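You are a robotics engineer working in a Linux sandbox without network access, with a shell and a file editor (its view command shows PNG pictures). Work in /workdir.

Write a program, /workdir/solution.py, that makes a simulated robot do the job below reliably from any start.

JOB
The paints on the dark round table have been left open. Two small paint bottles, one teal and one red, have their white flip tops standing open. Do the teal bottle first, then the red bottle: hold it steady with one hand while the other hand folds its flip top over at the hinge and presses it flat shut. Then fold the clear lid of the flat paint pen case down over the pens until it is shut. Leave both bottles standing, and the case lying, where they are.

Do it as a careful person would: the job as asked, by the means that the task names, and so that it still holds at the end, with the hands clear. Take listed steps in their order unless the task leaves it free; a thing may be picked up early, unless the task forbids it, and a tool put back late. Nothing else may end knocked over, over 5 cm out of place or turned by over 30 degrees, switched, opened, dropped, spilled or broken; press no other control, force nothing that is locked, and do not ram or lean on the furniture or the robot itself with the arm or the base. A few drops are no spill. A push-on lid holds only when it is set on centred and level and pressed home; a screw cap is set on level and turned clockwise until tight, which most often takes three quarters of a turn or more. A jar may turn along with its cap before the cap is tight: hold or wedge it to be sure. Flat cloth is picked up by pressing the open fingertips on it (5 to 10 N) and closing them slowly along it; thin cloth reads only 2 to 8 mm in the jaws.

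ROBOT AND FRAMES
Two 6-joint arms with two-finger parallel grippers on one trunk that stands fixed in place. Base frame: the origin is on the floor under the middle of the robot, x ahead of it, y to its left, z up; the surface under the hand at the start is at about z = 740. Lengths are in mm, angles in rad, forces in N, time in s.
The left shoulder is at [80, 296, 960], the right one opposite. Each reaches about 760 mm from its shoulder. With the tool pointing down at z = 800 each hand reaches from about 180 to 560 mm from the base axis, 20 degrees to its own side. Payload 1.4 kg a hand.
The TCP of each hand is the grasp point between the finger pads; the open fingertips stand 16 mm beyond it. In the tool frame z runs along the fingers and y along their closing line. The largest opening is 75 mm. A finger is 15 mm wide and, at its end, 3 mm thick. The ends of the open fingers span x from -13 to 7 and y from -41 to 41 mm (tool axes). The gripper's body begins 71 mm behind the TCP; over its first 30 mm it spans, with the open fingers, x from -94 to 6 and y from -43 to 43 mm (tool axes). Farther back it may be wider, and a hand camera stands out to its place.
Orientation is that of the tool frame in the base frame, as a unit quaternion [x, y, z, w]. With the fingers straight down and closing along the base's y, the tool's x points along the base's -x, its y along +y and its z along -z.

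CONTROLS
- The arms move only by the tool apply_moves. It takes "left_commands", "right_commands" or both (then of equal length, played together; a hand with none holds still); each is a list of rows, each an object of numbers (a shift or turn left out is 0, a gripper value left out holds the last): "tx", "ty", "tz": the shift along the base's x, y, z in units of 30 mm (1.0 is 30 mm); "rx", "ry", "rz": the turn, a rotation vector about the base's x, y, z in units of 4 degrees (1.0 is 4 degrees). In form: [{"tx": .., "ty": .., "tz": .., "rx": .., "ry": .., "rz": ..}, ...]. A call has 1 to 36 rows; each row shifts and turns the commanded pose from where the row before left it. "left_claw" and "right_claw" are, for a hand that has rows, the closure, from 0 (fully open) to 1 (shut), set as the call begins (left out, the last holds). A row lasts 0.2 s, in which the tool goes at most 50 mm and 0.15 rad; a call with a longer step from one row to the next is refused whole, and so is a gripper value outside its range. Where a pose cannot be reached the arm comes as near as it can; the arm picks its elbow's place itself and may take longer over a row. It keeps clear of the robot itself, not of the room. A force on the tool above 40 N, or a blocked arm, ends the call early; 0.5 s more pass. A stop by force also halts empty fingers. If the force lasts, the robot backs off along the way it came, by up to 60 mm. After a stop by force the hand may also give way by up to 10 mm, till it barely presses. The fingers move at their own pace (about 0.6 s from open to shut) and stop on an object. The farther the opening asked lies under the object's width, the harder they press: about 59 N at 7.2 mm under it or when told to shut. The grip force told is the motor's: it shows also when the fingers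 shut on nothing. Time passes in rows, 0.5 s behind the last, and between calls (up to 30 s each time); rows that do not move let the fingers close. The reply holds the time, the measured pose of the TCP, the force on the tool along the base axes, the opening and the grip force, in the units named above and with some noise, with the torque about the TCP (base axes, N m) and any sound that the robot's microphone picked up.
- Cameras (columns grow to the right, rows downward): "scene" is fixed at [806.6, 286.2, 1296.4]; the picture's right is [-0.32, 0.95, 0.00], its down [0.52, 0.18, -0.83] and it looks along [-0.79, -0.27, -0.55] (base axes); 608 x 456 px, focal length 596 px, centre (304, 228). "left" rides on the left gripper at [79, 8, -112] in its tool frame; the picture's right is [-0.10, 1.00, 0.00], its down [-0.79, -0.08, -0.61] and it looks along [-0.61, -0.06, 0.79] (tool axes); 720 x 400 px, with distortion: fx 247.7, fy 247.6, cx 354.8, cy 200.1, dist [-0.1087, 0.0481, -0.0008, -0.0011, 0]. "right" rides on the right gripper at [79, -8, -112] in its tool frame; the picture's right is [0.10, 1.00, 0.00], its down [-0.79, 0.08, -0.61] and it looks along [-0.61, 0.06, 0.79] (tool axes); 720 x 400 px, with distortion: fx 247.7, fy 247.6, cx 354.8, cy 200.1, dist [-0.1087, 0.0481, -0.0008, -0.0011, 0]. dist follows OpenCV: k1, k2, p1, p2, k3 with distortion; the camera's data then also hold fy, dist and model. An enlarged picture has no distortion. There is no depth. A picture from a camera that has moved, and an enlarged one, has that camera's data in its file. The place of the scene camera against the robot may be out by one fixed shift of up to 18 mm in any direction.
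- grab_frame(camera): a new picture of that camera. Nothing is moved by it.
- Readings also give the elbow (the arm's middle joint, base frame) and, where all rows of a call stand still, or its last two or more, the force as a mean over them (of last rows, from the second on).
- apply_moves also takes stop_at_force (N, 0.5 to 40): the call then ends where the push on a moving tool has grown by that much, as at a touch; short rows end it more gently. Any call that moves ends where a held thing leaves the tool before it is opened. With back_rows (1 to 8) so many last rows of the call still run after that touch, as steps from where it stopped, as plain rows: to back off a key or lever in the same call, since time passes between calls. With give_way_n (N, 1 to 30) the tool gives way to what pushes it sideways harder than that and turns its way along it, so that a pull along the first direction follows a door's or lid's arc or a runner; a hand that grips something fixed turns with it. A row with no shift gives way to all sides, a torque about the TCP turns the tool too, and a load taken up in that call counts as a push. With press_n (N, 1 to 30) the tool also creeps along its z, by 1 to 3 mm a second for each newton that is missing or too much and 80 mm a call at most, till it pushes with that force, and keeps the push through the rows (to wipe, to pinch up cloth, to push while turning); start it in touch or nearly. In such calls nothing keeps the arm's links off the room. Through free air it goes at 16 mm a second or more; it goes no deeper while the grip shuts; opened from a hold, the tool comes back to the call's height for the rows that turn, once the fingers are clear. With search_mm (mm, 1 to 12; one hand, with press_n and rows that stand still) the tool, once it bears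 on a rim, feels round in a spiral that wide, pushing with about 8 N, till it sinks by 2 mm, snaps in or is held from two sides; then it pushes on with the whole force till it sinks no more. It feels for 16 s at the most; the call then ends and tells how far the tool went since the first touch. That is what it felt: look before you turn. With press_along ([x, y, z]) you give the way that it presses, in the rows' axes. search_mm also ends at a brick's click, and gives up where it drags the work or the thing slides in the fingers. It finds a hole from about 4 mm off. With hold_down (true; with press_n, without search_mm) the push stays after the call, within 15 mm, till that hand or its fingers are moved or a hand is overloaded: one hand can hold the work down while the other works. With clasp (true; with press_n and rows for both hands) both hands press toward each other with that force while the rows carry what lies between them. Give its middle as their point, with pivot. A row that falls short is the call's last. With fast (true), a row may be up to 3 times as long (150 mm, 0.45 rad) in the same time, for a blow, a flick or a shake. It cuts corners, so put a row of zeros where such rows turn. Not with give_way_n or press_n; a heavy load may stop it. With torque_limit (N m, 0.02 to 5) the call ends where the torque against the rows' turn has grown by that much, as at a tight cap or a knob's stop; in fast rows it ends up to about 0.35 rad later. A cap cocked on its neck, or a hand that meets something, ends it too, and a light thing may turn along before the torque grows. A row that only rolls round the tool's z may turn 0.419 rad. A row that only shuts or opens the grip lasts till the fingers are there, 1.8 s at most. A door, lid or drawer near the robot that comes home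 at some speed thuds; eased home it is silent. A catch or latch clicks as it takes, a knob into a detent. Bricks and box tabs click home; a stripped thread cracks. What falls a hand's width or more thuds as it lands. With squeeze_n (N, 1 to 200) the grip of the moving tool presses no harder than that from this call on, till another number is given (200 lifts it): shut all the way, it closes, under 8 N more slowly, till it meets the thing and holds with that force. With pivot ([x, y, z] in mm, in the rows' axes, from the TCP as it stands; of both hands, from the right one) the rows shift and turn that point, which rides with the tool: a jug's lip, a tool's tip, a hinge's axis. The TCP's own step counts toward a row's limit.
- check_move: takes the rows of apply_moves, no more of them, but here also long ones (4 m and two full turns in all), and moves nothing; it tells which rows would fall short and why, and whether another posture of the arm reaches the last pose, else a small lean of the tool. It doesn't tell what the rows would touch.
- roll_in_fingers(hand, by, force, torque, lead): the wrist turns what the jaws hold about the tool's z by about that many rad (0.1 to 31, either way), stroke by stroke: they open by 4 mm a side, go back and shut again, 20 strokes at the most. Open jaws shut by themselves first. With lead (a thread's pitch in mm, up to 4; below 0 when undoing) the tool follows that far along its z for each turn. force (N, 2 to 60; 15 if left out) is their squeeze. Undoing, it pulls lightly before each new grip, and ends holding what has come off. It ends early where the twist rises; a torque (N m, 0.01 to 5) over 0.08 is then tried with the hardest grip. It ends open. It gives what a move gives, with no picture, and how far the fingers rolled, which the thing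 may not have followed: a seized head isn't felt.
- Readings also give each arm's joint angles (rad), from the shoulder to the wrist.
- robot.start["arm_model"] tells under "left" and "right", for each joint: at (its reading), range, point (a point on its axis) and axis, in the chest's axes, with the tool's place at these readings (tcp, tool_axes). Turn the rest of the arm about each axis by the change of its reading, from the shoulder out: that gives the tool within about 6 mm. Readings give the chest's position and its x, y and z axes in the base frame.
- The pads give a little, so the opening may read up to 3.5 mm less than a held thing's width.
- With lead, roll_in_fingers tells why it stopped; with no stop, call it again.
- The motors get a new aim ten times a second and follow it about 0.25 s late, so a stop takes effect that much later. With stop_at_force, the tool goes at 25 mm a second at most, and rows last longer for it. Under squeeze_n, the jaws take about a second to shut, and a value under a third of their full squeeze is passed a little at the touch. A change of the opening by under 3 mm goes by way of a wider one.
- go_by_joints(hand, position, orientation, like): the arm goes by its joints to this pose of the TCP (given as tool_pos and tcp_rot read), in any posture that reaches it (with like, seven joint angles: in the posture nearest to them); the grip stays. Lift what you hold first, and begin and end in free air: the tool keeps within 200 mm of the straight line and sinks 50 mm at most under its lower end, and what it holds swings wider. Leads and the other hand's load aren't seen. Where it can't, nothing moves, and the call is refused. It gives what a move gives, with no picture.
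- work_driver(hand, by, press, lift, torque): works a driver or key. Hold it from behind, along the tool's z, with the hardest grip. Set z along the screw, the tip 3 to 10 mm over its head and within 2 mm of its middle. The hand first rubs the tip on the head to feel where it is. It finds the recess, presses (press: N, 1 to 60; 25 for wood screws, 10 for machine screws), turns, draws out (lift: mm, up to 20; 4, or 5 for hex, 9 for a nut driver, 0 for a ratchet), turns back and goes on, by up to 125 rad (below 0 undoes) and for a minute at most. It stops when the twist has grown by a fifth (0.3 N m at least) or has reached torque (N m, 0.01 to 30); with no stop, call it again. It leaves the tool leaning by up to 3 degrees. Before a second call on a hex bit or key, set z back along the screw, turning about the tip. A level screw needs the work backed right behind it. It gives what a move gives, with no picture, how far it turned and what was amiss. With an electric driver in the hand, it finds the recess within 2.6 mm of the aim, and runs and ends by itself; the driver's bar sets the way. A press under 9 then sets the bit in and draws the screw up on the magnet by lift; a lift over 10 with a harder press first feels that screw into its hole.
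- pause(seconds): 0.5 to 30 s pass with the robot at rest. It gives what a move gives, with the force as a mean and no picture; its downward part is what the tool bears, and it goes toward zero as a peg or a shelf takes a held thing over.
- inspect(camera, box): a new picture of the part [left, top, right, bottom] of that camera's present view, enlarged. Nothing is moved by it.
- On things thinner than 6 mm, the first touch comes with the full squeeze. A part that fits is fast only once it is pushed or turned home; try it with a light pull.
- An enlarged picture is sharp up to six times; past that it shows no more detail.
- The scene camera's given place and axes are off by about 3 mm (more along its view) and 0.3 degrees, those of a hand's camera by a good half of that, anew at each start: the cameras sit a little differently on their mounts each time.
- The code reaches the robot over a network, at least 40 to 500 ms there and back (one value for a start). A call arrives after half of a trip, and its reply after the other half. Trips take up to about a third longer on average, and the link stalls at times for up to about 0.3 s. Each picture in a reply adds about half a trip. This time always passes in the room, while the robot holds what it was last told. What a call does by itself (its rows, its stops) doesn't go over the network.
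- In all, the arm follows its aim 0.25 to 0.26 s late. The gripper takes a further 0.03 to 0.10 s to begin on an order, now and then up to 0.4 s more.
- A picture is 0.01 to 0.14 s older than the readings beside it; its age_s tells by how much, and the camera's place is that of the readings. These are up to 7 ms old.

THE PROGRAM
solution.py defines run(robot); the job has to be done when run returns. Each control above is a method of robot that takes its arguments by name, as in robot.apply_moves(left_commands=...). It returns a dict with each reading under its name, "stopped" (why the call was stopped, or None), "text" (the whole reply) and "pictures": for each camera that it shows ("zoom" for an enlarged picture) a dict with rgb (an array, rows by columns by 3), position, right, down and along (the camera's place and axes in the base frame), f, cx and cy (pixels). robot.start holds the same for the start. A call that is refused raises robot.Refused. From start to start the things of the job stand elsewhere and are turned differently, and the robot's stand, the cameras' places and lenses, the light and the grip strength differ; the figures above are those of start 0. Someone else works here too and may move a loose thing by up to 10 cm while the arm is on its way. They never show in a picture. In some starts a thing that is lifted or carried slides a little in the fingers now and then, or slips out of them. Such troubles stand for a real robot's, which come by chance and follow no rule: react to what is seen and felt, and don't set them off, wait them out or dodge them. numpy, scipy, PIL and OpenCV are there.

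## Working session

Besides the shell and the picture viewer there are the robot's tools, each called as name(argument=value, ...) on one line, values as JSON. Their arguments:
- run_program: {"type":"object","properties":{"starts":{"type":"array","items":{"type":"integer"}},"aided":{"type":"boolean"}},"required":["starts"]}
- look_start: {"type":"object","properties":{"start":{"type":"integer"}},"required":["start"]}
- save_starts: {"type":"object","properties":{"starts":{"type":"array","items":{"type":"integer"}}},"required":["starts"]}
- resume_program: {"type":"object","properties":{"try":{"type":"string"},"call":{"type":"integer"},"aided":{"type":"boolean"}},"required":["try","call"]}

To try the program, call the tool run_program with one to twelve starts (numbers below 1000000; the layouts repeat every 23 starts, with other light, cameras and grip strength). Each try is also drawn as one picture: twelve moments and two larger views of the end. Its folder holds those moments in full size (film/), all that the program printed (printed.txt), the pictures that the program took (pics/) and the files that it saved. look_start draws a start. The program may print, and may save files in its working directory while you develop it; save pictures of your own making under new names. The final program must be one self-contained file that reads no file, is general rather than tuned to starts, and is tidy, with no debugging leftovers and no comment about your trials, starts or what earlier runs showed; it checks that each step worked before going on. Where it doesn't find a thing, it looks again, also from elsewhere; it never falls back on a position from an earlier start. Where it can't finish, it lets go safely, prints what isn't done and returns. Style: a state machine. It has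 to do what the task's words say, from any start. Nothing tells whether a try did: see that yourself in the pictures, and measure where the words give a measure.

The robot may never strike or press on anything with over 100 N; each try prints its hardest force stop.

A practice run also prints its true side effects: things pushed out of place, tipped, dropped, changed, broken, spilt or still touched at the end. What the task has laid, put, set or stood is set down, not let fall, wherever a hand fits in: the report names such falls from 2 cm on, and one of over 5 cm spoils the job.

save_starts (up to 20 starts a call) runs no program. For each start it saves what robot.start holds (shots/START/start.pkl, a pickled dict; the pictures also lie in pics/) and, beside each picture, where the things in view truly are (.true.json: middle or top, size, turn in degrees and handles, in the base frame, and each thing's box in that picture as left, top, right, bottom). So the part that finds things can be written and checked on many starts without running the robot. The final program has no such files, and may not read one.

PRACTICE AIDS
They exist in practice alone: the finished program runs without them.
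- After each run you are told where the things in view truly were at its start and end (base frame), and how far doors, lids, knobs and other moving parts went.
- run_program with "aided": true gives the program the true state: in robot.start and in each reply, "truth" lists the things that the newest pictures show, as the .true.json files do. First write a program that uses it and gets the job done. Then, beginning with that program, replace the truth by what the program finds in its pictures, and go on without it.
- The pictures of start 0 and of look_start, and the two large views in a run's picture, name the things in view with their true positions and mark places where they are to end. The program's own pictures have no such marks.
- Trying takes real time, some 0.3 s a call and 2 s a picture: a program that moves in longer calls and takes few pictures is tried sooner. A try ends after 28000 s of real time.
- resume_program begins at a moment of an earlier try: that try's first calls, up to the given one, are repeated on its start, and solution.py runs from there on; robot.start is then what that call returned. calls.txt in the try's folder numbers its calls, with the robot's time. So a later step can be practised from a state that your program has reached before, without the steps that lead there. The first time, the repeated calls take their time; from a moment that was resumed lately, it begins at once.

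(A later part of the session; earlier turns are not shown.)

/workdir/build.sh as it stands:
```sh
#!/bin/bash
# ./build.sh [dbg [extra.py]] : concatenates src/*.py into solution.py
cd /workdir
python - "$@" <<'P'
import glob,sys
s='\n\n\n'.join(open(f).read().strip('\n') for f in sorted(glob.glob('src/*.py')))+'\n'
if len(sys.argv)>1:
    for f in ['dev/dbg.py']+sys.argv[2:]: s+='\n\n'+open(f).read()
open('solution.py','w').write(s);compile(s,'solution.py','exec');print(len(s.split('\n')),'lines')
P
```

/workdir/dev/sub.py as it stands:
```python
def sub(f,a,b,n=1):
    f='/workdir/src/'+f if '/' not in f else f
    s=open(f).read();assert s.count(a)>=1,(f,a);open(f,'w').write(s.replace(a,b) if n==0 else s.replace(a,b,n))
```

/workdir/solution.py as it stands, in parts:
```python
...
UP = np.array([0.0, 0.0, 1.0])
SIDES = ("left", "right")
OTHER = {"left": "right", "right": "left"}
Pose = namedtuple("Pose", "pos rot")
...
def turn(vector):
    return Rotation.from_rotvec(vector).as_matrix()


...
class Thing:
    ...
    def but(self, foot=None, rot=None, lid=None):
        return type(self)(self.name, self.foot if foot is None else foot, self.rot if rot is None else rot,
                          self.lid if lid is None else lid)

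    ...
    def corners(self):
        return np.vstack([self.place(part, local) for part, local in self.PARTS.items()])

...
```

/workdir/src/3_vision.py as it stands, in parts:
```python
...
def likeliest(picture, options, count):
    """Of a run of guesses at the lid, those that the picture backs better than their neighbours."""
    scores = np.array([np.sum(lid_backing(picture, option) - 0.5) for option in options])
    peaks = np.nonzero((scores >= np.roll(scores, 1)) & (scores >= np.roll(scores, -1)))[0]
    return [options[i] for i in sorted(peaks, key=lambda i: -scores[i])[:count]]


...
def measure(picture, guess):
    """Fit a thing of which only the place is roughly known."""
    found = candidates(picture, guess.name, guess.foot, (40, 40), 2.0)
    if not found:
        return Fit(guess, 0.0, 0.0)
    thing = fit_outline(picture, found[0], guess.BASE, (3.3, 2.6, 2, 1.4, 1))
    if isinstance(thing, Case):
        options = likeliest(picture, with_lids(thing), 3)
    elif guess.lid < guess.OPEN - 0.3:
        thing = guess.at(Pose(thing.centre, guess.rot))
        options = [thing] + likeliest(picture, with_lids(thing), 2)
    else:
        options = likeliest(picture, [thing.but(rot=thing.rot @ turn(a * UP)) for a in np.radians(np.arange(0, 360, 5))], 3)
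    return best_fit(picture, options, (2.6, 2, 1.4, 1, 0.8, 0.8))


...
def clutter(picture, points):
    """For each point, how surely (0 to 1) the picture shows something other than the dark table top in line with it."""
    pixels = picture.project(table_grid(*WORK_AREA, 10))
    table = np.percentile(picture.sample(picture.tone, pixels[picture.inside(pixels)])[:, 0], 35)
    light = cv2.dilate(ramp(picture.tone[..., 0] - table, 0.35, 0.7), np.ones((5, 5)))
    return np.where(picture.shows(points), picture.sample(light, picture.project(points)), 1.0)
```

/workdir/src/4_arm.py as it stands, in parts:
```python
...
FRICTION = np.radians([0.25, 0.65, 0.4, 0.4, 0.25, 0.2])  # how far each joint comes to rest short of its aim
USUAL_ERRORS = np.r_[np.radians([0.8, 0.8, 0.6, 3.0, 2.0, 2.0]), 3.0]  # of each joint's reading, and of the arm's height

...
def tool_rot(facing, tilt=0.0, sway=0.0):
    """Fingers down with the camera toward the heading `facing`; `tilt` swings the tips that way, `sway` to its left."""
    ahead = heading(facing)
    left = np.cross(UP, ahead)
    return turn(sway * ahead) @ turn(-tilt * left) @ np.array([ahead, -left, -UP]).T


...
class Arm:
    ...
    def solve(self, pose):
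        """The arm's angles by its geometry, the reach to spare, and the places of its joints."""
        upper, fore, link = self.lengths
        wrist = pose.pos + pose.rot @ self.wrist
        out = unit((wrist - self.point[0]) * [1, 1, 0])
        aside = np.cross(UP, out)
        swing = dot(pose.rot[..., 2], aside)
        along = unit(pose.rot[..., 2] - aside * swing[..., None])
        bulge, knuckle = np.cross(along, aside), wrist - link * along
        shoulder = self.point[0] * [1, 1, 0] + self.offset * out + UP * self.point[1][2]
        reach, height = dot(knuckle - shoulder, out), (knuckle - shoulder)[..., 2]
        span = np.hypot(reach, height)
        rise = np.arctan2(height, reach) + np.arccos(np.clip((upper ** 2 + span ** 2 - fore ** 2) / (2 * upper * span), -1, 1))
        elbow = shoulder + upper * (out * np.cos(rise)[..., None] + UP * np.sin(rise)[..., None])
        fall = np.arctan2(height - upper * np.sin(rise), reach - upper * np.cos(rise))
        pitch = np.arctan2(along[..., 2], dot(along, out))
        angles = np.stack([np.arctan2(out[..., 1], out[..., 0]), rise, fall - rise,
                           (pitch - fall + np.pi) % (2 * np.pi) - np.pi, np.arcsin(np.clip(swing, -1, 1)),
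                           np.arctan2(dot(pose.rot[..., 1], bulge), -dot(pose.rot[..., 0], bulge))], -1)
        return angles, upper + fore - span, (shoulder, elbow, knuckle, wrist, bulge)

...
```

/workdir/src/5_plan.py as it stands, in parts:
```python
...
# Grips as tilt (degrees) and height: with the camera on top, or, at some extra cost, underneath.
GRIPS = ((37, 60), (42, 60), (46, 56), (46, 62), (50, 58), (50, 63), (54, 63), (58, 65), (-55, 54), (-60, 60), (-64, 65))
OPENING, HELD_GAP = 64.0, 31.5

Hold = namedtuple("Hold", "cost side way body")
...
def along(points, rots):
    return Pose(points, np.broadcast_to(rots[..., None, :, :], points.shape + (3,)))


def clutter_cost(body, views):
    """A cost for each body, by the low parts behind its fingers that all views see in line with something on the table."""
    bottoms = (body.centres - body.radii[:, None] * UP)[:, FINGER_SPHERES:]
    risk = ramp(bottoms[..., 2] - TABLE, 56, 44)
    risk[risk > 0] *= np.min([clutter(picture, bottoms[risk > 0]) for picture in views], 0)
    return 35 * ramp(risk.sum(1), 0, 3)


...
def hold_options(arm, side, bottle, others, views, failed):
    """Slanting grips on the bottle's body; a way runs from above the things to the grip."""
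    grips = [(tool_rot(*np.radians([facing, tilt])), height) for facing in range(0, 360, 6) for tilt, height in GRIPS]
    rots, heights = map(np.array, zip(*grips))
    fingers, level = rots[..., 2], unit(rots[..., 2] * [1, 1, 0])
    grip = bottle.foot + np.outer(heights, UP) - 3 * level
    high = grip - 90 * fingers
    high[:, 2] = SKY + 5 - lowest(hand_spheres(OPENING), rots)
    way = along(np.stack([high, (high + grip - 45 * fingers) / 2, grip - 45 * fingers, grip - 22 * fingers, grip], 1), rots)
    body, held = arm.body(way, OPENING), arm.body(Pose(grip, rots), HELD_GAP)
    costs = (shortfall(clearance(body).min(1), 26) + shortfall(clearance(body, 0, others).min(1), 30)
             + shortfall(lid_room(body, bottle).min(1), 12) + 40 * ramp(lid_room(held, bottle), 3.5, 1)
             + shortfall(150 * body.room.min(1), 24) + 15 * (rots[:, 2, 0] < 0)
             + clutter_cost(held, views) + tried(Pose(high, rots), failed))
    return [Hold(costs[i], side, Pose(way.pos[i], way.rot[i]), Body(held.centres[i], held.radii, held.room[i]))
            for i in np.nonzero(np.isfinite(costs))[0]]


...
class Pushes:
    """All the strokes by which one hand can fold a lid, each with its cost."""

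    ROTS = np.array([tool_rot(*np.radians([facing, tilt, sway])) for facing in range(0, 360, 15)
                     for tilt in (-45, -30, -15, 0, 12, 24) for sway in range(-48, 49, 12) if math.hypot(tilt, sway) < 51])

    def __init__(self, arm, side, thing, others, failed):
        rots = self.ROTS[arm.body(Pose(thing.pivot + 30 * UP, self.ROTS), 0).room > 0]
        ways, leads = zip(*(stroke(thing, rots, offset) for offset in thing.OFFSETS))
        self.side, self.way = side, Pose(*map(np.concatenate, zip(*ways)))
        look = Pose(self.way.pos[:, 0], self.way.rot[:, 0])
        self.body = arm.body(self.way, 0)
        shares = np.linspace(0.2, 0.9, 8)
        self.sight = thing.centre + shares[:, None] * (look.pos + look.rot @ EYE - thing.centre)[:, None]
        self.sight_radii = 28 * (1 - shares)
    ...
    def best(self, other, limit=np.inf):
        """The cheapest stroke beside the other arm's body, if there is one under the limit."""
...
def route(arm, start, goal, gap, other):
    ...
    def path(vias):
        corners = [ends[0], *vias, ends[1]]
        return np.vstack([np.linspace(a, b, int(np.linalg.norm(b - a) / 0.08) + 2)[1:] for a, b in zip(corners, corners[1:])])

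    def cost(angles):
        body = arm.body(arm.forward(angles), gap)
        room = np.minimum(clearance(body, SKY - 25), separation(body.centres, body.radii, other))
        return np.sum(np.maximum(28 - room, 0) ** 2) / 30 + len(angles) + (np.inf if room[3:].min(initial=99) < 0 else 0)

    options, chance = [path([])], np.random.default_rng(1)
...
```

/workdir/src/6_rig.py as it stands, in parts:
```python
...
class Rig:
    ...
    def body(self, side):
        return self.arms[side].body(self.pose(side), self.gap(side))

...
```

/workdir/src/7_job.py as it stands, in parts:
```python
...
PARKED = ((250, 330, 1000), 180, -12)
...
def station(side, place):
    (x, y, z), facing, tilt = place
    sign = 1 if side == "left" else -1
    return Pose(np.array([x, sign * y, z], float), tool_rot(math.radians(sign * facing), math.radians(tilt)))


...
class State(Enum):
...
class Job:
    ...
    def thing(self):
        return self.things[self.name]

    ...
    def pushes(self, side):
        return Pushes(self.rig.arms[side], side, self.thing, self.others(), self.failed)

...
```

```bash
cd /workdir; sed -n 836,1253p solution.py
```

```text
    """The robot's controls in terms of true poses, as far as the arms' errors are known."""

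    def __init__(self, robot):
        self.robot, self.reading = robot, robot.start
        self.models = {side: Arm(robot.start, side) for side in SIDES}  # the arms as they are read
        self.arms = dict(self.models)  # and as they truly are
        self.sightings = {side: [] for side in SIDES}
        self.aims = {side: self.angles(side) for side in SIDES}  # the joint angles last commanded
        self.clicked = False

    def read_pose(self, side, reading):
        return Pose(np.array(reading[f"{side}_tool_pos"], float), Rotation.from_quat(reading[f"{side}_tcp_rot"]).as_matrix())

    def angles(self, side):
        return self.models[side].inverse(self.read_pose(side, self.reading))

    def pose(self, side):
        return self.arms[side].forward(self.angles(side))

    def command(self, side):
        return self.arms[side].forward(self.aims[side])

    def gap(self, side):
        return self.reading[f"{side}_finger_gap"]

    def body(self, side):
        return self.arms[side].body(self.pose(side), self.gap(side))

    def headroom(self, side):
        """How far the hand is above the highest thing."""
        now = self.pose(side)
        return now.pos[2] + lowest(hand_spheres(self.gap(side)), now.rot) - SKY

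    def listen(self, reply):
        self.clicked |= "click" in str(reply.get("heard"))
        return reply

    def calibrate(self, side, things):
        """Learn the arm's errors from things that its camera has just seen; returns them as they then stand."""
        before = self.pose(side)
        self.sightings[side] += [(self.angles(side), *carried(thing.pose, before, ORIGIN), TABLE + thing.CENTRE[2])
                                 for thing in things]
        self.arms[side] = self.models[side].calibrated(self.sightings[side])
        return [thing.at(carried(thing.pose, before, self.pose(side))) for thing in things]

    def play(self, side, poses, step=30.0, gap=None, rest=0, pressing=False, **options):
        """Command the hand through the poses, `step` mm a row at most."""
        before, aims = self.angles(side), [self.aims[side]] + [self.arms[side].inverse(pose) for pose in poses]
        way, rows = [self.models[side].forward(angles) for angles in aims], []
        for last, pose in zip(way, way[1:]):
            shift, twist = pose.pos - last.pos, turn_between(last.rot, pose.rot)
            count = int(max(np.linalg.norm(shift) / step, np.linalg.norm(twist) / 0.13)) + 1
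            values = np.r_[shift / 30, np.degrees(twist) / 4] / count
            rows += [dict(zip(("tx", "ty", "tz", "rx", "ry", "rz"), values.tolist()))] * count
        rows += [{"tx": 0.0}] * rest
        if gap is not None:
            options[f"{side}_claw"] = 1 - gap / 75
        for first in range(0, len(rows), 36):
            options[f"{side}_commands"] = rows[first:first + 36]
            try:
                self.reading = self.listen(self.robot.apply_moves(**options))
            except self.robot.Refused as refusal:
                self.lose_track(side, f"a move was refused: {refusal}")
            if self.reading["stopped"] or any(words in self.reading["text"] for words in ("out of reach", "leant on")):
                self.lose_track(side, "an arm was stopped on its way")
        self.aims[side] = aims[-1]
        if not pressing:
            self.settle(side, self.angles(side) - before)

    def settle(self, side, moved):
        """Rows only add to the aim, so in free air correct the record of it by where the joints come to rest."""
        if self.headroom(side) > -20:
            drift = self.angles(side) + FRICTION * np.sign(moved) - self.aims[side]
            self.aims[side] = self.aims[side] + 0.4 * drift * (np.abs(moved) > 0.005)
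        if not is_near(self.pose(side), self.command(side), 32, 0.2):
            raise Setback("a hand did not get where it was sent")

    def lose_track(self, side, reason):
        self.aims[side] = self.angles(side)
        raise Setback(reason)

    def reach(self, side, goal, step=8.0, tolerance=2.0, tries=3):
        """Go straight to a pose, aiming each joint as far beyond it as its friction holds it back."""
        arm = self.arms[side]
        for _ in range(tries):
            wanted, now = arm.inverse(goal), self.angles(side)
            way = np.sign(wanted - now)
            lead = way * np.clip(way * (self.aims[side] - now), FRICTION, 2.5 * FRICTION)
            self.play(side, [arm.forward(wanted + lead)], step)
            if is_near(self.pose(side), goal, tolerance, 0.1):
                return
        if tries > 1 and not is_near(self.pose(side), goal, 9, 0.1):
            raise Setback("something is in a hand's way")

    def travel(self, side, goal, gap):
        """Go to a pose high over the table."""
        if is_near(self.command(side), goal, 8, 0.05) and abs(self.gap(side) - gap) < 5:
            return
        way = route(self.arms[side], self.command(side), goal, max(gap, self.gap(side)), self.body(OTHER[side]))
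        if way is None:
            raise Setback("one arm is in the other's way")
        self.play(side, way, gap=gap, rest=1)

    def rise(self, side):
        """Lift the hand straight up till it is clear of the things."""
        if self.headroom(side) < -5:
            self.reach(side, shifted(self.pose(side), (10 - self.headroom(side)) * UP), 15, tries=1)

    def setting(self, camera, reading, things):
        """The camera's hand as read and as it is now, and what may stand in its view."""
        hand = (self.read_pose(camera, reading), self.pose(camera)) if camera in SIDES else (ORIGIN, ORIGIN)
        return *hand, [self.body(side) for side in SIDES], things

    def camera(self, camera, things=()):
        return Camera(self.robot.start["pictures"][camera], *self.setting(camera, self.robot.start, things))

    def grab(self, camera):
        data = self.listen(self.robot.grab_frame(camera=camera))["pictures"][camera]
        return Picture(data, *self.setting(camera, self.reading, ()))

    def zoom(self, camera, thing, slack, others):
        """An enlarged picture of a thing, with `slack` mm of room around it."""
        room = slack * np.r_[np.eye(3), -np.eye(3)] * [1, 1, 0.5]
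        part = self.camera(camera).box_round((thing.corners()[:, None] + room).reshape(-1, 3))
        data = self.listen(self.robot.inspect(camera=camera, box=part))["pictures"]["zoom"]
        return Picture(data, *self.setting(camera, self.reading, others))


# ---------------------------------------------------------------- the job

NAMES = {"teal": "the teal bottle's flip top", "red": "the red bottle's flip top", "case": "the pen case's lid"}
ATTEMPTS, PLANS, PRESSES = 6, 4, 2

# Poses of the left hand, mirrored for the right one: TCP, then facing and tilt in degrees.
PARKED = ((250, 330, 1000), 180, -12)
LOOKOUTS = (((270, 150, 990), 180, -12), ((330, 290, 960), 130, -25), ((240, 130, 950), 170, -30), ((430, 230, 960), 90, -15))


def station(side, place):
    (x, y, z), facing, tilt = place
    sign = 1 if side == "left" else -1
    return Pose(np.array([x, sign * y, z], float), tool_rot(math.radians(sign * facing), math.radians(tilt)))


def has_moved(thing, before, slack=16):
    return not is_near(thing.pose, before.pose, slack, 0.25)


class State(Enum):
    SURVEY = auto()
    REACH = auto()
    GRIP = auto()
    AIM = auto()
    FOLD = auto()
    CHECK = auto()
    RELEASE = auto()
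    RECOVER = auto()
    END = auto()


class Job:
    """The state machine.  Each state is a method that returns the next state; a Setback leads to RECOVER."""

    def __init__(self, robot):
        self.rig = Rig(robot)
        self.todo = list(NAMES)
        self.things = {}  # the things as they were last seen
        self.planned = {}  # and as they stood when the last plan was made
        self.touched = set()  # the things whose lids were pushed since they were last seen
        self.failed = []  # the poses at which ways began that led to a setback
        self.views = []  # the table as both hands saw it in the survey
        self.hold = self.push = self.trouble = None
        self.attempts = self.plans = self.presses = 0

    def run(self):
        steps = {State.SURVEY: self.survey, State.REACH: self.reach, State.GRIP: self.grip, State.AIM: self.aim,
                 State.FOLD: self.fold, State.CHECK: self.check, State.RELEASE: self.release, State.RECOVER: self.recover}
        state = State.SURVEY
        while state is not State.END:
            try:
                state = steps[state]()
            except (Setback, self.rig.robot.Refused) as setback:
                self.trouble, state = setback, State.RECOVER
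        if self.todo:
            print(f"Not done: {', '.join(NAMES[name] for name in self.todo)} not shut; {self.trouble}.")
        else:
            print("Both flip tops and the pen case are shut.")

    @property
    def name(self):
        return self.todo[0]

    @property
    def thing(self):
        return self.things[self.name]

    def others(self, name=None):
        return [thing for thing in self.things.values() if thing.name != (name or self.name)]

    def is_shut(self):
        """A lid is shut if it has clicked and does not look open, or if it stays flat after pressing upon pressing."""
        return self.thing.lid < 5 * SHUT if self.rig.clicked else self.thing.lid < SHUT and self.presses > PRESSES

    def begin(self):
        """The state in which the work on the next open lid begins."""
        if self.is_shut():
            self.todo.pop(0)
            self.attempts, self.presses, self.failed = 0, 0, []
        self.hold, self.push, self.plans, self.rig.clicked = None, None, 0, False
        if not self.todo:
            return State.END
        if self.name not in self.things:
            return State.SURVEY
        return State.AIM if self.name == "case" else State.REACH

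    # ------------------------------------------------------------ looking

    def look(self, camera, fitter, guess, slack):
        return fitter(self.rig.zoom(camera, guess, slack, self.others(guess.name)), guess)

    def note(self, camera, things):
        if things and camera in SIDES:
            things = self.rig.calibrate(camera, things)
        for thing in things:
            self.things[thing.name] = thing.upright()
            self.touched.discard(thing.name)

    def in_view(self, camera, name):
        """The share of a thing that a camera should see."""
        return self.rig.camera(camera, self.others(name)).shows(self.things[name].corners()).mean()

    def confirm(self, side, name):
        """Measure a thing where it should stand; tells whether it is there."""
        fit = self.look(side, read_lid if name in self.touched else track, self.things[name], 20)
        if fit.trusted:
            self.note(side, [fit.thing])
        return fit.trusted

    def search(self, camera, names):
        """Look all over the table for things; returns the names of those found."""
        picture, found = self.rig.grab(camera), []
        for name in names:
            for guess in candidates(picture, name, *WORK_AREA, 4.0, 2):
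                fit = self.look(camera, measure, self.things.get(name, guess).but(guess.foot), 28)
                if fit.trusted:
                    found.append(fit.thing)
                    break
        self.note(camera, found)
        return [thing.name for thing in found]

    def locate(self, camera, names):
        """Find things where they last stood, if the camera is calibrated, or else anywhere; returns the names found."""
        known = [name for name in names if name in self.things and self.rig.sightings.get(camera)]
        found = [name for name in known if self.in_view(camera, name) > 0.2 and self.confirm(camera, name)]
        rest = [name for name in names if name not in found]
        return found + self.search(camera, rest) if rest else found

    def look_round(self, side):
        """Measure the thing to be worked on and its neighbours; tells whether the plan still suits them."""
        neighbours = [other.name for other in self.others()
                      if other.distance(self.thing.corners()).min() < 150 and self.in_view(side, other.name) > 0.6]
        if self.name not in self.locate(side, [self.name] + neighbours):
            raise Setback(f"{NAMES[self.name]} is no longer where it was seen")
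        return not any(has_moved(self.things[name], thing) for name, thing in self.planned.items())

    def look_closer(self, side, slack=14):
        before = self.thing
        if not self.confirm(side, self.name) or has_moved(self.thing, before, slack):
            raise Setback(f"{NAMES[self.name]} is no longer where it was seen")

    # ------------------------------------------------------------ planning

    def pushes(self, side):
        return Pushes(self.rig.arms[side], side, self.thing, self.others(), self.failed)

    def adopt(self, plan):
        self.plans, self.planned = self.plans + 1, dict(self.things)
        if plan is None or self.plans > PLANS:
            raise Setback(f"the hands found no way to {NAMES[self.name]}")
        return plan

    def way(self, plan):
        """The poses of a plan, moved along with the thing to where it was last seen."""
        return unstacked(Pose(carried(plan.way, self.planned[self.name].pose, self.thing.pose).pos, plan.way.rot))

    def park(self, side):
        self.rig.rise(side)
        self.rig.travel(side, station(side, PARKED), 0)

    # ------------------------------------------------------------ the states

    def survey(self):
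        """Look from ever other places till all things are found and each hand has seen some."""
        rig, missing = self.rig, list(NAMES)
        for i in range(len(LOOKOUTS)):
            for side in sorted(SIDES, key=lambda side: -abs(rig.pose(side).pos[1])):
                rig.travel(side, station(side, LOOKOUTS[(self.attempts + i) % len(LOOKOUTS)]), 0)
            for camera in SIDES + ("scene",):
                found = self.locate(camera, NAMES if camera in SIDES and not rig.sightings[camera] else missing)
                missing = [name for name in missing if name not in found]
            if not missing and all(rig.sightings.values()):
                break
        if self.name in missing:
            raise Setback(f"{NAMES[self.name]} was not found")
        self.views = [rig.grab(side) for side in SIDES]
        return self.begin()

    def reach(self):
        """Choose a grip that leaves room for the other hand, and bring the holding hand over the bottle."""
        rig = self.rig
        holds = [hold for side in SIDES
                 for hold in hold_options(rig.arms[side], side, self.thing, self.others(), self.views, self.failed)]
        self.hold = self.adopt(best_hold(holds, {side: self.pushes(side) for side in SIDES}))
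        self.park(OTHER[self.hold.side])
        rig.travel(self.hold.side, self.way(self.hold)[0], OPENING)
        return State.GRIP if self.look_round(self.hold.side) else State.REACH

    def grip(self):
        """Bring the open fingers round the bottle by sight, and shut them gently."""
        rig, side = self.rig, self.hold.side
        for index in (1, 2, 4):
            rig.reach(side, self.way(self.hold)[index], 10, 4.0, 2)
            self.look_closer(side)
        goal = self.way(self.hold)[-1]
        if not is_near(rig.pose(side), goal, 3, 0.05):
            rig.reach(side, goal, 5)
        rig.play(side, [rig.pose(side)], gap=0, rest=7, squeeze_n=20)
        if abs(rig.gap(side) - HELD_GAP) > 5:
            raise Setback(f"the fingers did not get hold of the {self.name} bottle")
        self.plans = 0
        return State.AIM

    def aim(self):
        """Choose a stroke, and bring the shut fingers of a free hand over the lid."""
        rig = self.rig
        if self.hold:
            options = [self.pushes(OTHER[self.hold.side]).best(rig.body(self.hold.side))]
        else:
            options = [self.pushes(side).best(rig.arms[OTHER[side]].body(station(OTHER[side], PARKED), 0)) for side in SIDES]
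        self.push = self.adopt(min(filter(None, options), key=lambda push: push.cost, default=None))
        side = self.push.side
        if not self.hold:
            self.park(OTHER[side])
        rig.travel(side, self.way(self.push)[0], 0)
        if self.hold:
            self.look_closer(side, 30)
        return State.FOLD if self.hold or self.look_round(side) else State.AIM

    def fold(self):
        """Come down behind the lid, sweep it over its hinge, press it home, and lift off straight."""
        rig, side = self.rig, self.push.side
        rig.reach(side, self.way(self.push)[1], 10, 2.5)
        if not self.hold and self.in_view(side, self.name) > 0.3:
            self.look_closer(side)
        lookout, _, behind, *sweep = self.way(self.push)
        rig.reach(side, behind, 6, 3.0, 2)
        self.touched.add(self.name)
        for pose in sweep:
            rig.reach(side, pose, 5, tries=1)
        for _ in range(6):
            latched = rig.clicked
            miss = np.clip(sweep[-1].pos - rig.pose(side).pos, -3, 3) * [0.5, 0.5, 0]
            rig.play(side, [shifted(rig.command(side), miss - 6 * UP)], 3, pressing=True)
            if latched:
                break
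        self.presses += 1
        rig.play(side, [shifted(rig.pose(side), 30 * UP)], 10)
        rig.play(side, [Pose(np.r_[rig.command(side).pos[:2], lookout.pos[2]], lookout.rot), lookout], 15, rest=1)
        return State.CHECK

    def check(self):
        """Look at the lid, and fold it again if it is not shut."""
        seen = self.confirm(self.push.side, self.name)
        if self.rig.clicked and not seen:
            self.things[self.name] = self.thing.but(lid=0.0)
        if self.is_shut():
            return State.RELEASE
        self.rig.clicked = False
        if not seen or self.presses % PRESSES == 0 or has_moved(self.thing, self.planned[self.name], 30):
            raise Setback(f"{NAMES[self.name]} did not stay shut")
        return State.FOLD

    def release(self):
        """Take the hands away, and see that a bottle still stands and is shut."""
        self.park(self.push.side)
        if self.hold:
            side = self.hold.side
            self.let_go(side)
            if not (self.confirm(side, self.name) and self.is_shut()):
                raise Setback(f"the {self.name} bottle was not seen standing shut")
            self.park(side)
        return self.begin()

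    def let_go(self, side):
        """Open the holding hand and draw it back the way it came."""
        rig = self.rig
        rig.play(side, [rig.pose(side)], gap=OPENING, rest=5)
        now, high = rig.pose(side), self.hold.way.pos[0]
        if now.pos[2] < high[2] - 15:
            rig.reach(side, shifted(now, -45 * now.rot[:, 2]), 10, tries=1)
            rig.reach(side, Pose(high, now.rot), 12, tries=1)

    def recover(self):
        """Get both hands clear, the free one first, and look afresh if there is an attempt left."""
        holder = self.hold.side if self.hold else None
        for side in sorted(SIDES, key=lambda side: side == holder):
            for move in (self.let_go, self.park) if side == holder else (self.park,):
                with suppress(Setback):
                    move(side)
        if self.push or self.hold:
            self.failed.append(unstacked((self.push or self.hold).way)[0])
        self.hold = self.push = None
        self.attempts += 1
        return State.SURVEY if self.attempts < ATTEMPTS else State.END


def run(robot):
    Job(robot).run()
```

```bash
cd /workdir; cp -r src old/src_015; cp solution.py old/solution_before_wrap.py; python - <<'P'
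import sys; sys.path.insert(0,'dev')
from sub import sub
sub('3_vision.py','''        options = likeliest(picture, [thing.but(rot=thing.rot @ turn(a * UP)) for a in np.radians(np.arange(0, 360, 5))], 3)
''','''        turned = [thing.but(rot=thing.rot @ turn(angle * UP)) for angle in np.radians(np.arange(0, 360, 5))]
        options = likeliest(picture, turned, 3)
''')
sub('4_arm.py','''# of each joint's reading, and of the arm's height''','''# of the joints' readings and the arm's height''')
sub('4_arm.py','''        rise = np.arctan2(height, reach) + np.arccos(np.clip((upper ** 2 + span ** 2 - fore ** 2) / (2 * upper * span), -1, 1))
''','''        bend = np.arccos(np.clip((upper ** 2 + span ** 2 - fore ** 2) / (2 * upper * span), -1, 1))
        rise = np.arctan2(height, reach) + bend
''')
sub('5_plan.py','''GRIPS = ((37, 60), (42, 60), (46, 56), (46, 62), (50, 58), (50, 63), (54, 63), (58, 65), (-55, 54), (-60, 60), (-64, 65))
''','''GRIPS = ((37, 60), (42, 60), (46, 56), (46, 62), (50, 58), (50, 63), (54, 63), (58, 65),
         (-55, 54), (-60, 60), (-64, 65))
''')
sub('5_plan.py','''"""A cost for each body, by the low parts behind its fingers that all views see in line with something on the table."""''',
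'''"""A cost for each body, by the low parts behind its fingers that all views see in line with some clutter."""''')
sub('5_plan.py','''    way = along(np.stack([high, (high + grip - 45 * fingers) / 2, grip - 45 * fingers, grip - 22 * fingers, grip], 1), rots)
''','''    near = grip - 45 * fingers
    way = along(np.stack([high, (high + near) / 2, near, grip - 22 * fingers, grip], 1), rots)
''')
sub('5_plan.py','''    ROTS = np.array([tool_rot(*np.radians([facing, tilt, sway])) for facing in range(0, 360, 15)
                     for tilt in (-45, -30, -15, 0, 12, 24) for sway in range(-48, 49, 12) if math.hypot(tilt, sway) < 51])
''','''    ROTS = np.array([tool_rot(*np.radians([facing, tilt, sway])) for facing in range(0, 360, 15)
                     for tilt in (-45, -30, -15, 0, 12, 24) for sway in range(-48, 49, 12)
                     if math.hypot(tilt, sway) < 51])
''')
sub('5_plan.py','''        corners = [ends[0], *vias, ends[1]]
        return np.vstack([np.linspace(a, b, int(np.linalg.norm(b - a) / 0.08) + 2)[1:] for a, b in zip(corners, corners[1:])])
''','''        legs = zip([ends[0], *vias], [*vias, ends[1]])
        return np.vstack([np.linspace(a, b, int(np.linalg.norm(b - a) / 0.08) + 2)[1:] for a, b in legs])
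''')
sub('5_plan.py','''        return np.sum(np.maximum(28 - room, 0) ** 2) / 30 + len(angles) + (np.inf if room[3:].min(initial=99) < 0 else 0)
''','''        if room[3:].min(initial=99) < 0:
            return np.inf
        return np.sum(np.maximum(28 - room, 0) ** 2) / 30 + len(angles)
''')
sub('6_rig.py','''        return Pose(np.array(reading[f"{side}_tool_pos"], float), Rotation.from_quat(reading[f"{side}_tcp_rot"]).as_matrix())
''','''        rot = Rotation.from_quat(reading[f"{side}_tcp_rot"]).as_matrix()
        return Pose(np.array(reading[f"{side}_tool_pos"], float), rot)
''')
sub('7_job.py','''LOOKOUTS = (((270, 150, 990), 180, -12), ((330, 290, 960), 130, -25), ((240, 130, 950), 170, -30), ((430, 230, 960), 90, -15))
''','''LOOKOUTS = (((270, 150, 990), 180, -12), ((330, 290, 960), 130, -25),
            ((240, 130, 950), 170, -30), ((430, 230, 960), 90, -15))
''')
sub('7_job.py','''        steps = {State.SURVEY: self.survey, State.REACH: self.reach, State.GRIP: self.grip, State.AIM: self.aim,
                 State.FOLD: self.fold, State.CHECK: self.check, State.RELEASE: self.release, State.RECOVER: self.recover}
''','''        steps = {State.SURVEY: self.survey, State.REACH: self.reach, State.GRIP: self.grip, State.AIM: self.aim,
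                 State.FOLD: self.fold, State.CHECK: self.check, State.RELEASE: self.release,
                 State.RECOVER: self.recover}
''')
sub('7_job.py','''            options = [self.pushes(side).best(rig.arms[OTHER[side]].body(station(OTHER[side], PARKED), 0)) for side in SIDES]
''','''            parked = {side: rig.arms[side].body(station(side, PARKED), 0) for side in SIDES}
            options = [self.pushes(side).best(parked[OTHER[side]]) for side in SIDES]
''')
P
./build.sh; awk 'length>120 {print FILENAME": "FNR": "length}' solution.py; diff old/solution_before_wrap.py solution.py | grep -c '^[<>]'; python -c "import solution"; grep -n -i -E 'debug|trial|start [0-9]|open\(|pickle|imwrite' solution.py; md5sum solution.py
```

```text
1265 lines
39
447:        trials = [thing.nudged(step) for step in np.diag(steps)]
448:        miss_rate = np.array([misses(picture, t, edges) / scale - miss for t in trials]).T / steps
449:        doubt_rate = np.array([doubts(t) - doubt for t in trials]).T / steps
82cb1d08148e3e4255e9d999e599dc69  solution.py
```

```bash
cd /workdir; python - <<'P'
import sys; sys.path.insert(0,'dev')
from sub import sub
sub('3_vision.py','trials = [thing.nudged','nudged = [thing.nudged')
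sub('3_vision.py','miss for t in trials','miss for t in nudged')
sub('3_vision.py','doubt for t in trials','doubt for t in nudged')
P
./build.sh; python -c "import solution"; md5sum solution.py; cp solution.py old/solution_final_candidate.py
```

```text
1265 lines
5ec08de3470f64ba8088cafd45fdd0d7  solution.py
```

run_program(starts=[115,116,117,118,119,120,121,122,123,124,125,126])

```text
start 115: the program ran to its end; ended at 174 s after 96 calls; force stops 0; side effects: none; picture: runs/015_start115/film.png
truly, at the start (base frame, mm): paint bottle middle [430.0, 150.0, 788.0], turned 180.0 degrees; paint bottle flip top middle [430.0, 130.0, 850.0], turned to 110.0 degrees (shut 0.0, open 150.0); paint bottle middle [321.0, 9.0, 789.0], turned -124.0 degrees; paint bottle flip top middle [338.0, -2.0, 850.0], turned to 110.0 degrees (shut 0.0, open 150.0); paint pen case lid middle [314.0, 46.0, 793.0], turned to 119.9 degrees (shut 0.0, open 170.0); paint pen middle [300.0, 139.0, 749.0], turned -172.0 degrees; paint pen middle [302.0, 127.0, 749.0], turned -172.0 degrees; paint pen middle [309.0, 80.0, 749.0], turned -172.0 degrees; paint pen middle [304.0, 116.0, 749.0], turned -172.0 degrees; paint pen middle [307.0, 92.0, 749.0], turned -172.0 degrees; paint pen middle [306.0, 104.0, 749.0], turned -172.0 degrees; paint pen case middle [305.0, 110.0, 747.0], turned -172.0 degrees; alphabet pad middle [337.0, 361.0, 747.0], turned -127.0 degrees; lettering booklet middle [297.0, 411.0, 752.0], turned -109.0 degrees; stencil pad middle [281.0, 452.0, 742.0], turned -167.0 degrees; paint palette middle [505.0, -79.0, 746.0], turned 180.0 degrees
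truly, at the end (base frame, mm): paint bottle middle [426.0, 150.0, 788.0], turned 179.0 degrees; paint bottle flip top middle [426.0, 150.0, 840.0], turned to -0.0 degrees (shut 0.0, open 150.0); paint bottle middle [317.0, 7.0, 788.0], turned -122.0 degrees; paint bottle flip top middle [316.0, 8.0, 840.0], turned to -0.0 degrees (shut 0.0, open 150.0); paint pen case lid middle [304.0, 110.0, 756.0], turned to -0.0 degrees (shut 0.0, open 170.0); lettering booklet middle [297.0, 411.0, 752.0], turned -109.0 degrees; alphabet pad middle [337.0, 361.0, 747.0], turned -127.0 degrees; stencil pad middle [281.0, 452.0, 742.0], turned -167.0 degrees; paint pen middle [300.0, 140.0, 749.0], turned -171.0 degrees; paint pen middle [302.0, 128.0, 749.0], turned -171.0 degrees; paint pen middle [303.0, 116.0, 749.0], turned -171.0 degrees; paint pen case middle [304.0, 110.0, 747.0], turned -171.0 degrees; paint pen middle [305.0, 104.0, 749.0], turned -171.0 degrees; paint pen middle [307.0, 92.0, 749.0], turned -171.0 degrees; paint pen middle [309.0, 80.0, 749.0], turned -171.0 degrees; black tape weaving middle [473.0, 448.0, 742.0], turned -85.0 degrees
truly, parts that move: paint bottle flip top turns from 0 (shut) to 150 (open) degrees: 110 at the start, 110 to 110 on the way, 110 at the end; paint bottle flip top turns from 0 (shut) to 150 (open) degrees: 110 at the start, 110 to 110 on the way, 110 at the end; paint pen case lid turns from 0 (shut) to 170 (open) degrees: 119.9 at the start, -0 to 119.9 on the way, -0 at the end; paint bottle flip top turns from 0 (shut) to 150 (open) degrees: -0 at the start, -0 to -0 on the way, -0 at the end; paint bottle flip top turns from 0 (shut) to 150 (open) degrees: 110 at the start, -0 to 110 on the way, -0 at the end; paint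 bottle flip top turns from 0 (shut) to 150 (open) degrees: 110 at the start, -0 to 110 on the way, -0 at the end; paint bottle flip top turns from 0 (shut) to 150 (open) degrees: 110 at the start, 110 to 110 on the way, 110 at the end; paint bottle flip top turns from 0 (shut) to 150 (open) degrees: 110 at the start, 0 to 110 on the way, -0 at the end
Both flip tops and the pen case are shut.

start 116: the program ran to its end; ended at 190 s after 86 calls; force stops 0; side effects: none; picture: runs/015_start116/film.png
truly, at the start (base frame, mm): paint bottle middle [488.0, -57.0, 788.0], turned -91.0 degrees; paint bottle flip top middle [508.0, -58.0, 850.0], turned to 110.0 degrees (shut 0.0, open 150.0); paint bottle middle [326.0, -161.0, 788.0], turned -151.0 degrees; paint bottle flip top middle [336.0, -179.0, 850.0], turned to 110.0 degrees (shut 0.0, open 150.0); paint pen case lid middle [314.0, -54.0, 793.0], turned to 120.0 degrees (shut 0.0, open 170.0); paint pen middle [300.0, 39.0, 749.0], turned -172.0 degrees; paint pen middle [302.0, 27.0, 749.0], turned -172.0 degrees; paint pen middle [304.0, 16.0, 749.0], turned -172.0 degrees; paint pen middle [306.0, 4.0, 749.0], turned -172.0 degrees; paint pen middle [307.0, -8.0, 749.0], turned -172.0 degrees; paint pen case middle [305.0, 10.0, 747.0], turned -172.0 degrees; paint pen middle [309.0, -20.0, 749.0], turned -172.0 degrees; paint palette middle [505.0, -179.0, 746.0], turned 180.0 degrees; alphabet pad middle [337.0, 261.0, 747.0], turned -127.0 degrees; lettering booklet middle [297.0, 311.0, 752.0], turned -109.0 degrees; wiggle eye bag middle [551.0, 44.0, 763.0], turned -169.0 degrees
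truly, at the end (base frame, mm): paint bottle middle [488.0, -58.0, 788.0], turned -91.0 degrees; paint bottle flip top middle [487.0, -58.0, 840.0], turned to -0.0 degrees (shut 0.0, open 150.0); paint bottle middle [325.0, -161.0, 788.0], turned -151.0 degrees; paint bottle flip top middle [325.0, -161.0, 840.0], turned to -0.0 degrees (shut 0.0, open 150.0); paint pen case lid middle [305.0, 10.0, 756.0], turned to -0.0 degrees (shut 0.0, open 170.0); lettering booklet middle [297.0, 311.0, 752.0], turned -109.0 degrees; stencil pad middle [281.0, 352.0, 742.0], turned -167.0 degrees; alphabet pad middle [337.0, 261.0, 747.0], turned -127.0 degrees; black tape weaving middle [473.0, 348.0, 742.0], turned -85.0 degrees; paint pen middle [300.0, 40.0, 749.0], turned -172.0 degrees; wooden tag middle [465.0, 526.0, 746.0], turned -159.0 degrees; wooden tag middle [465.0, 526.0, 742.0], turned -139.0 degrees; paint palette middle [505.0, -179.0, 746.0], turned 180.0 degrees; paint pen middle [302.0, 28.0, 749.0], turned -172.0 degrees; paint pen middle [309.0, -20.0, 749.0], turned -172.0 degrees; paint pen middle [304.0, 16.0, 749.0], turned -172.0 degrees
truly, parts that move: paint bottle flip top turns from 0 (shut) to 150 (open) degrees: 110 at the start, 110 to 110 on the way, 110 at the end; paint bottle flip top turns from 0 (shut) to 150 (open) degrees: 110 at the start, 0 to 110 on the way, -0 at the end; paint pen case lid turns from 0 (shut) to 170 (open) degrees: 120 at the start, -0 to 120 on the way, -0 at the end; paint bottle flip top turns from 0 (shut) to 150 (open) degrees: 110 at the start, 110 to 110 on the way, 110 at the end; paint bottle flip top turns from 0 (shut) to 150 (open) degrees: 110 at the start, 0 to 110 on the way, -0 at the end;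 paint bottle flip top turns from 0 (shut) to 150 (open) degrees: 110 at the start, 55.7 to 110 on the way, 55.7 at the end
Both flip tops and the pen case are shut.

start 117: the program ran to its end; ended at 194 s after 93 calls; force stops 0; side effects: none; picture: runs/015_start117/film.png
truly, at the start (base frame, mm): paint bottle middle [430.0, 50.0, 788.0], turned 180.0 degrees; paint bottle flip top middle [430.0, 30.0, 850.0], turned to 110.0 degrees (shut 0.0, open 150.0); paint bottle middle [378.0, -138.0, 788.0], turned 61.0 degrees; paint bottle flip top middle [360.0, -128.0, 850.0], turned to 110.0 degrees (shut 0.0, open 150.0); paint pen case lid middle [314.0, -54.0, 793.0], turned to 120.0 degrees (shut 0.0, open 170.0); paint pen middle [300.0, 39.0, 749.0], turned -172.0 degrees; paint pen middle [302.0, 27.0, 749.0], turned -172.0 degrees; paint pen middle [304.0, 16.0, 749.0], turned -172.0 degrees; paint pen middle [306.0, 4.0, 749.0], turned -172.0 degrees; paint pen middle [309.0, -20.0, 749.0], turned -172.0 degrees; paint pen case middle [305.0, 10.0, 747.0], turned -172.0 degrees; paint pen middle [307.0, -8.0, 749.0], turned -172.0 degrees; alphabet pad middle [337.0, 261.0, 747.0], turned -127.0 degrees; lettering booklet middle [297.0, 311.0, 752.0], turned -109.0 degrees; paint palette middle [505.0, -179.0, 746.0], turned 180.0 degrees; stencil pad middle [281.0, 352.0, 742.0], turned -167.0 degrees
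truly, at the end (base frame, mm): paint bottle middle [431.0, 50.0, 788.0], turned -180.0 degrees; paint bottle flip top middle [431.0, 50.0, 840.0], turned to -0.0 degrees (shut 0.0, open 150.0); paint bottle middle [376.0, -138.0, 788.0], turned 60.0 degrees; paint bottle flip top middle [376.0, -138.0, 840.0], turned to -0.0 degrees (shut 0.0, open 150.0); paint pen case lid middle [305.0, 10.0, 756.0], turned to -0.0 degrees (shut 0.0, open 170.0); lettering booklet middle [297.0, 311.0, 752.0], turned -109.0 degrees; stencil pad middle [281.0, 352.0, 742.0], turned -167.0 degrees; alphabet pad middle [337.0, 261.0, 747.0], turned -127.0 degrees; black tape weaving middle [473.0, 348.0, 742.0], turned -85.0 degrees; paint pen middle [300.0, 39.0, 749.0], turned -172.0 degrees; wooden tag middle [465.0, 526.0, 746.0], turned -159.0 degrees; wooden tag middle [465.0, 526.0, 742.0], turned -139.0 degrees; paint palette middle [505.0, -179.0, 746.0], turned 180.0 degrees; paint pen middle [302.0, 28.0, 749.0], turned -172.0 degrees; paint pen middle [304.0, 16.0, 749.0], turned -172.0 degrees; paint pen middle [309.0, -20.0, 749.0], turned -172.0 degrees
truly, parts that move: paint bottle flip top turns from 0 (shut) to 150 (open) degrees: 110 at the start, 110 to 110 on the way, 110 at the end; paint bottle flip top turns from 0 (shut) to 150 (open) degrees: 110 at the start, 110 to 110 on the way, 110 at the end; paint pen case lid turns from 0 (shut) to 170 (open) degrees: 120 at the start, -0 to 120 on the way, -0 at the end; paint bottle flip top turns from 0 (shut) to 150 (open) degrees: -0 at the start, -0 to -0 on the way, -0 at the end; paint bottle flip top turns from 0 (shut) to 150 (open) degrees: 110 at the start, -0 to 110 on the way, -0 at the end; paint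 bottle flip top turns from 0 (shut) to 150 (open) degrees: -0 at the start, -0 to -0 on the way, -0 at the end; paint bottle flip top turns from 0 (shut) to 150 (open) degrees: 110 at the start, -0 to 110 on the way, -0 at the end; paint bottle flip top turns from 0 (shut) to 150 (open) degrees: -0 at the start, -0 to -0 on the way, -0 at the end
Both flip tops and the pen case are shut.

start 118: the program ran to its end; ended at 175 s after 90 calls; force stops 0; side effects: none; picture: runs/015_start118/film.png
truly, at the start (base frame, mm): paint bottle middle [430.0, 50.0, 788.0], turned 180.0 degrees; paint bottle flip top middle [430.0, 30.0, 850.0], turned to 110.0 degrees (shut 0.0, open 150.0); paint bottle middle [309.0, -120.0, 788.0], turned -6.0 degrees; paint bottle flip top middle [311.0, -100.0, 850.0], turned to 110.0 degrees (shut 0.0, open 150.0); paint pen case lid middle [314.0, -54.0, 793.0], turned to 120.0 degrees (shut 0.0, open 170.0); paint pen middle [300.0, 39.0, 749.0], turned -172.0 degrees; paint pen middle [302.0, 27.0, 749.0], turned -172.0 degrees; paint pen middle [304.0, 16.0, 749.0], turned -172.0 degrees; paint pen middle [306.0, 4.0, 749.0], turned -172.0 degrees; paint pen case middle [305.0, 10.0, 747.0], turned -172.0 degrees; paint pen middle [307.0, -8.0, 749.0], turned -172.0 degrees; paint pen middle [309.0, -20.0, 749.0], turned -172.0 degrees; alphabet pad middle [337.0, 261.0, 747.0], turned -127.0 degrees; lettering booklet middle [297.0, 311.0, 752.0], turned -109.0 degrees; stencil pad middle [281.0, 352.0, 742.0], turned -167.0 degrees; wiggle eye bag middle [551.0, 44.0, 763.0], turned -169.0 degrees
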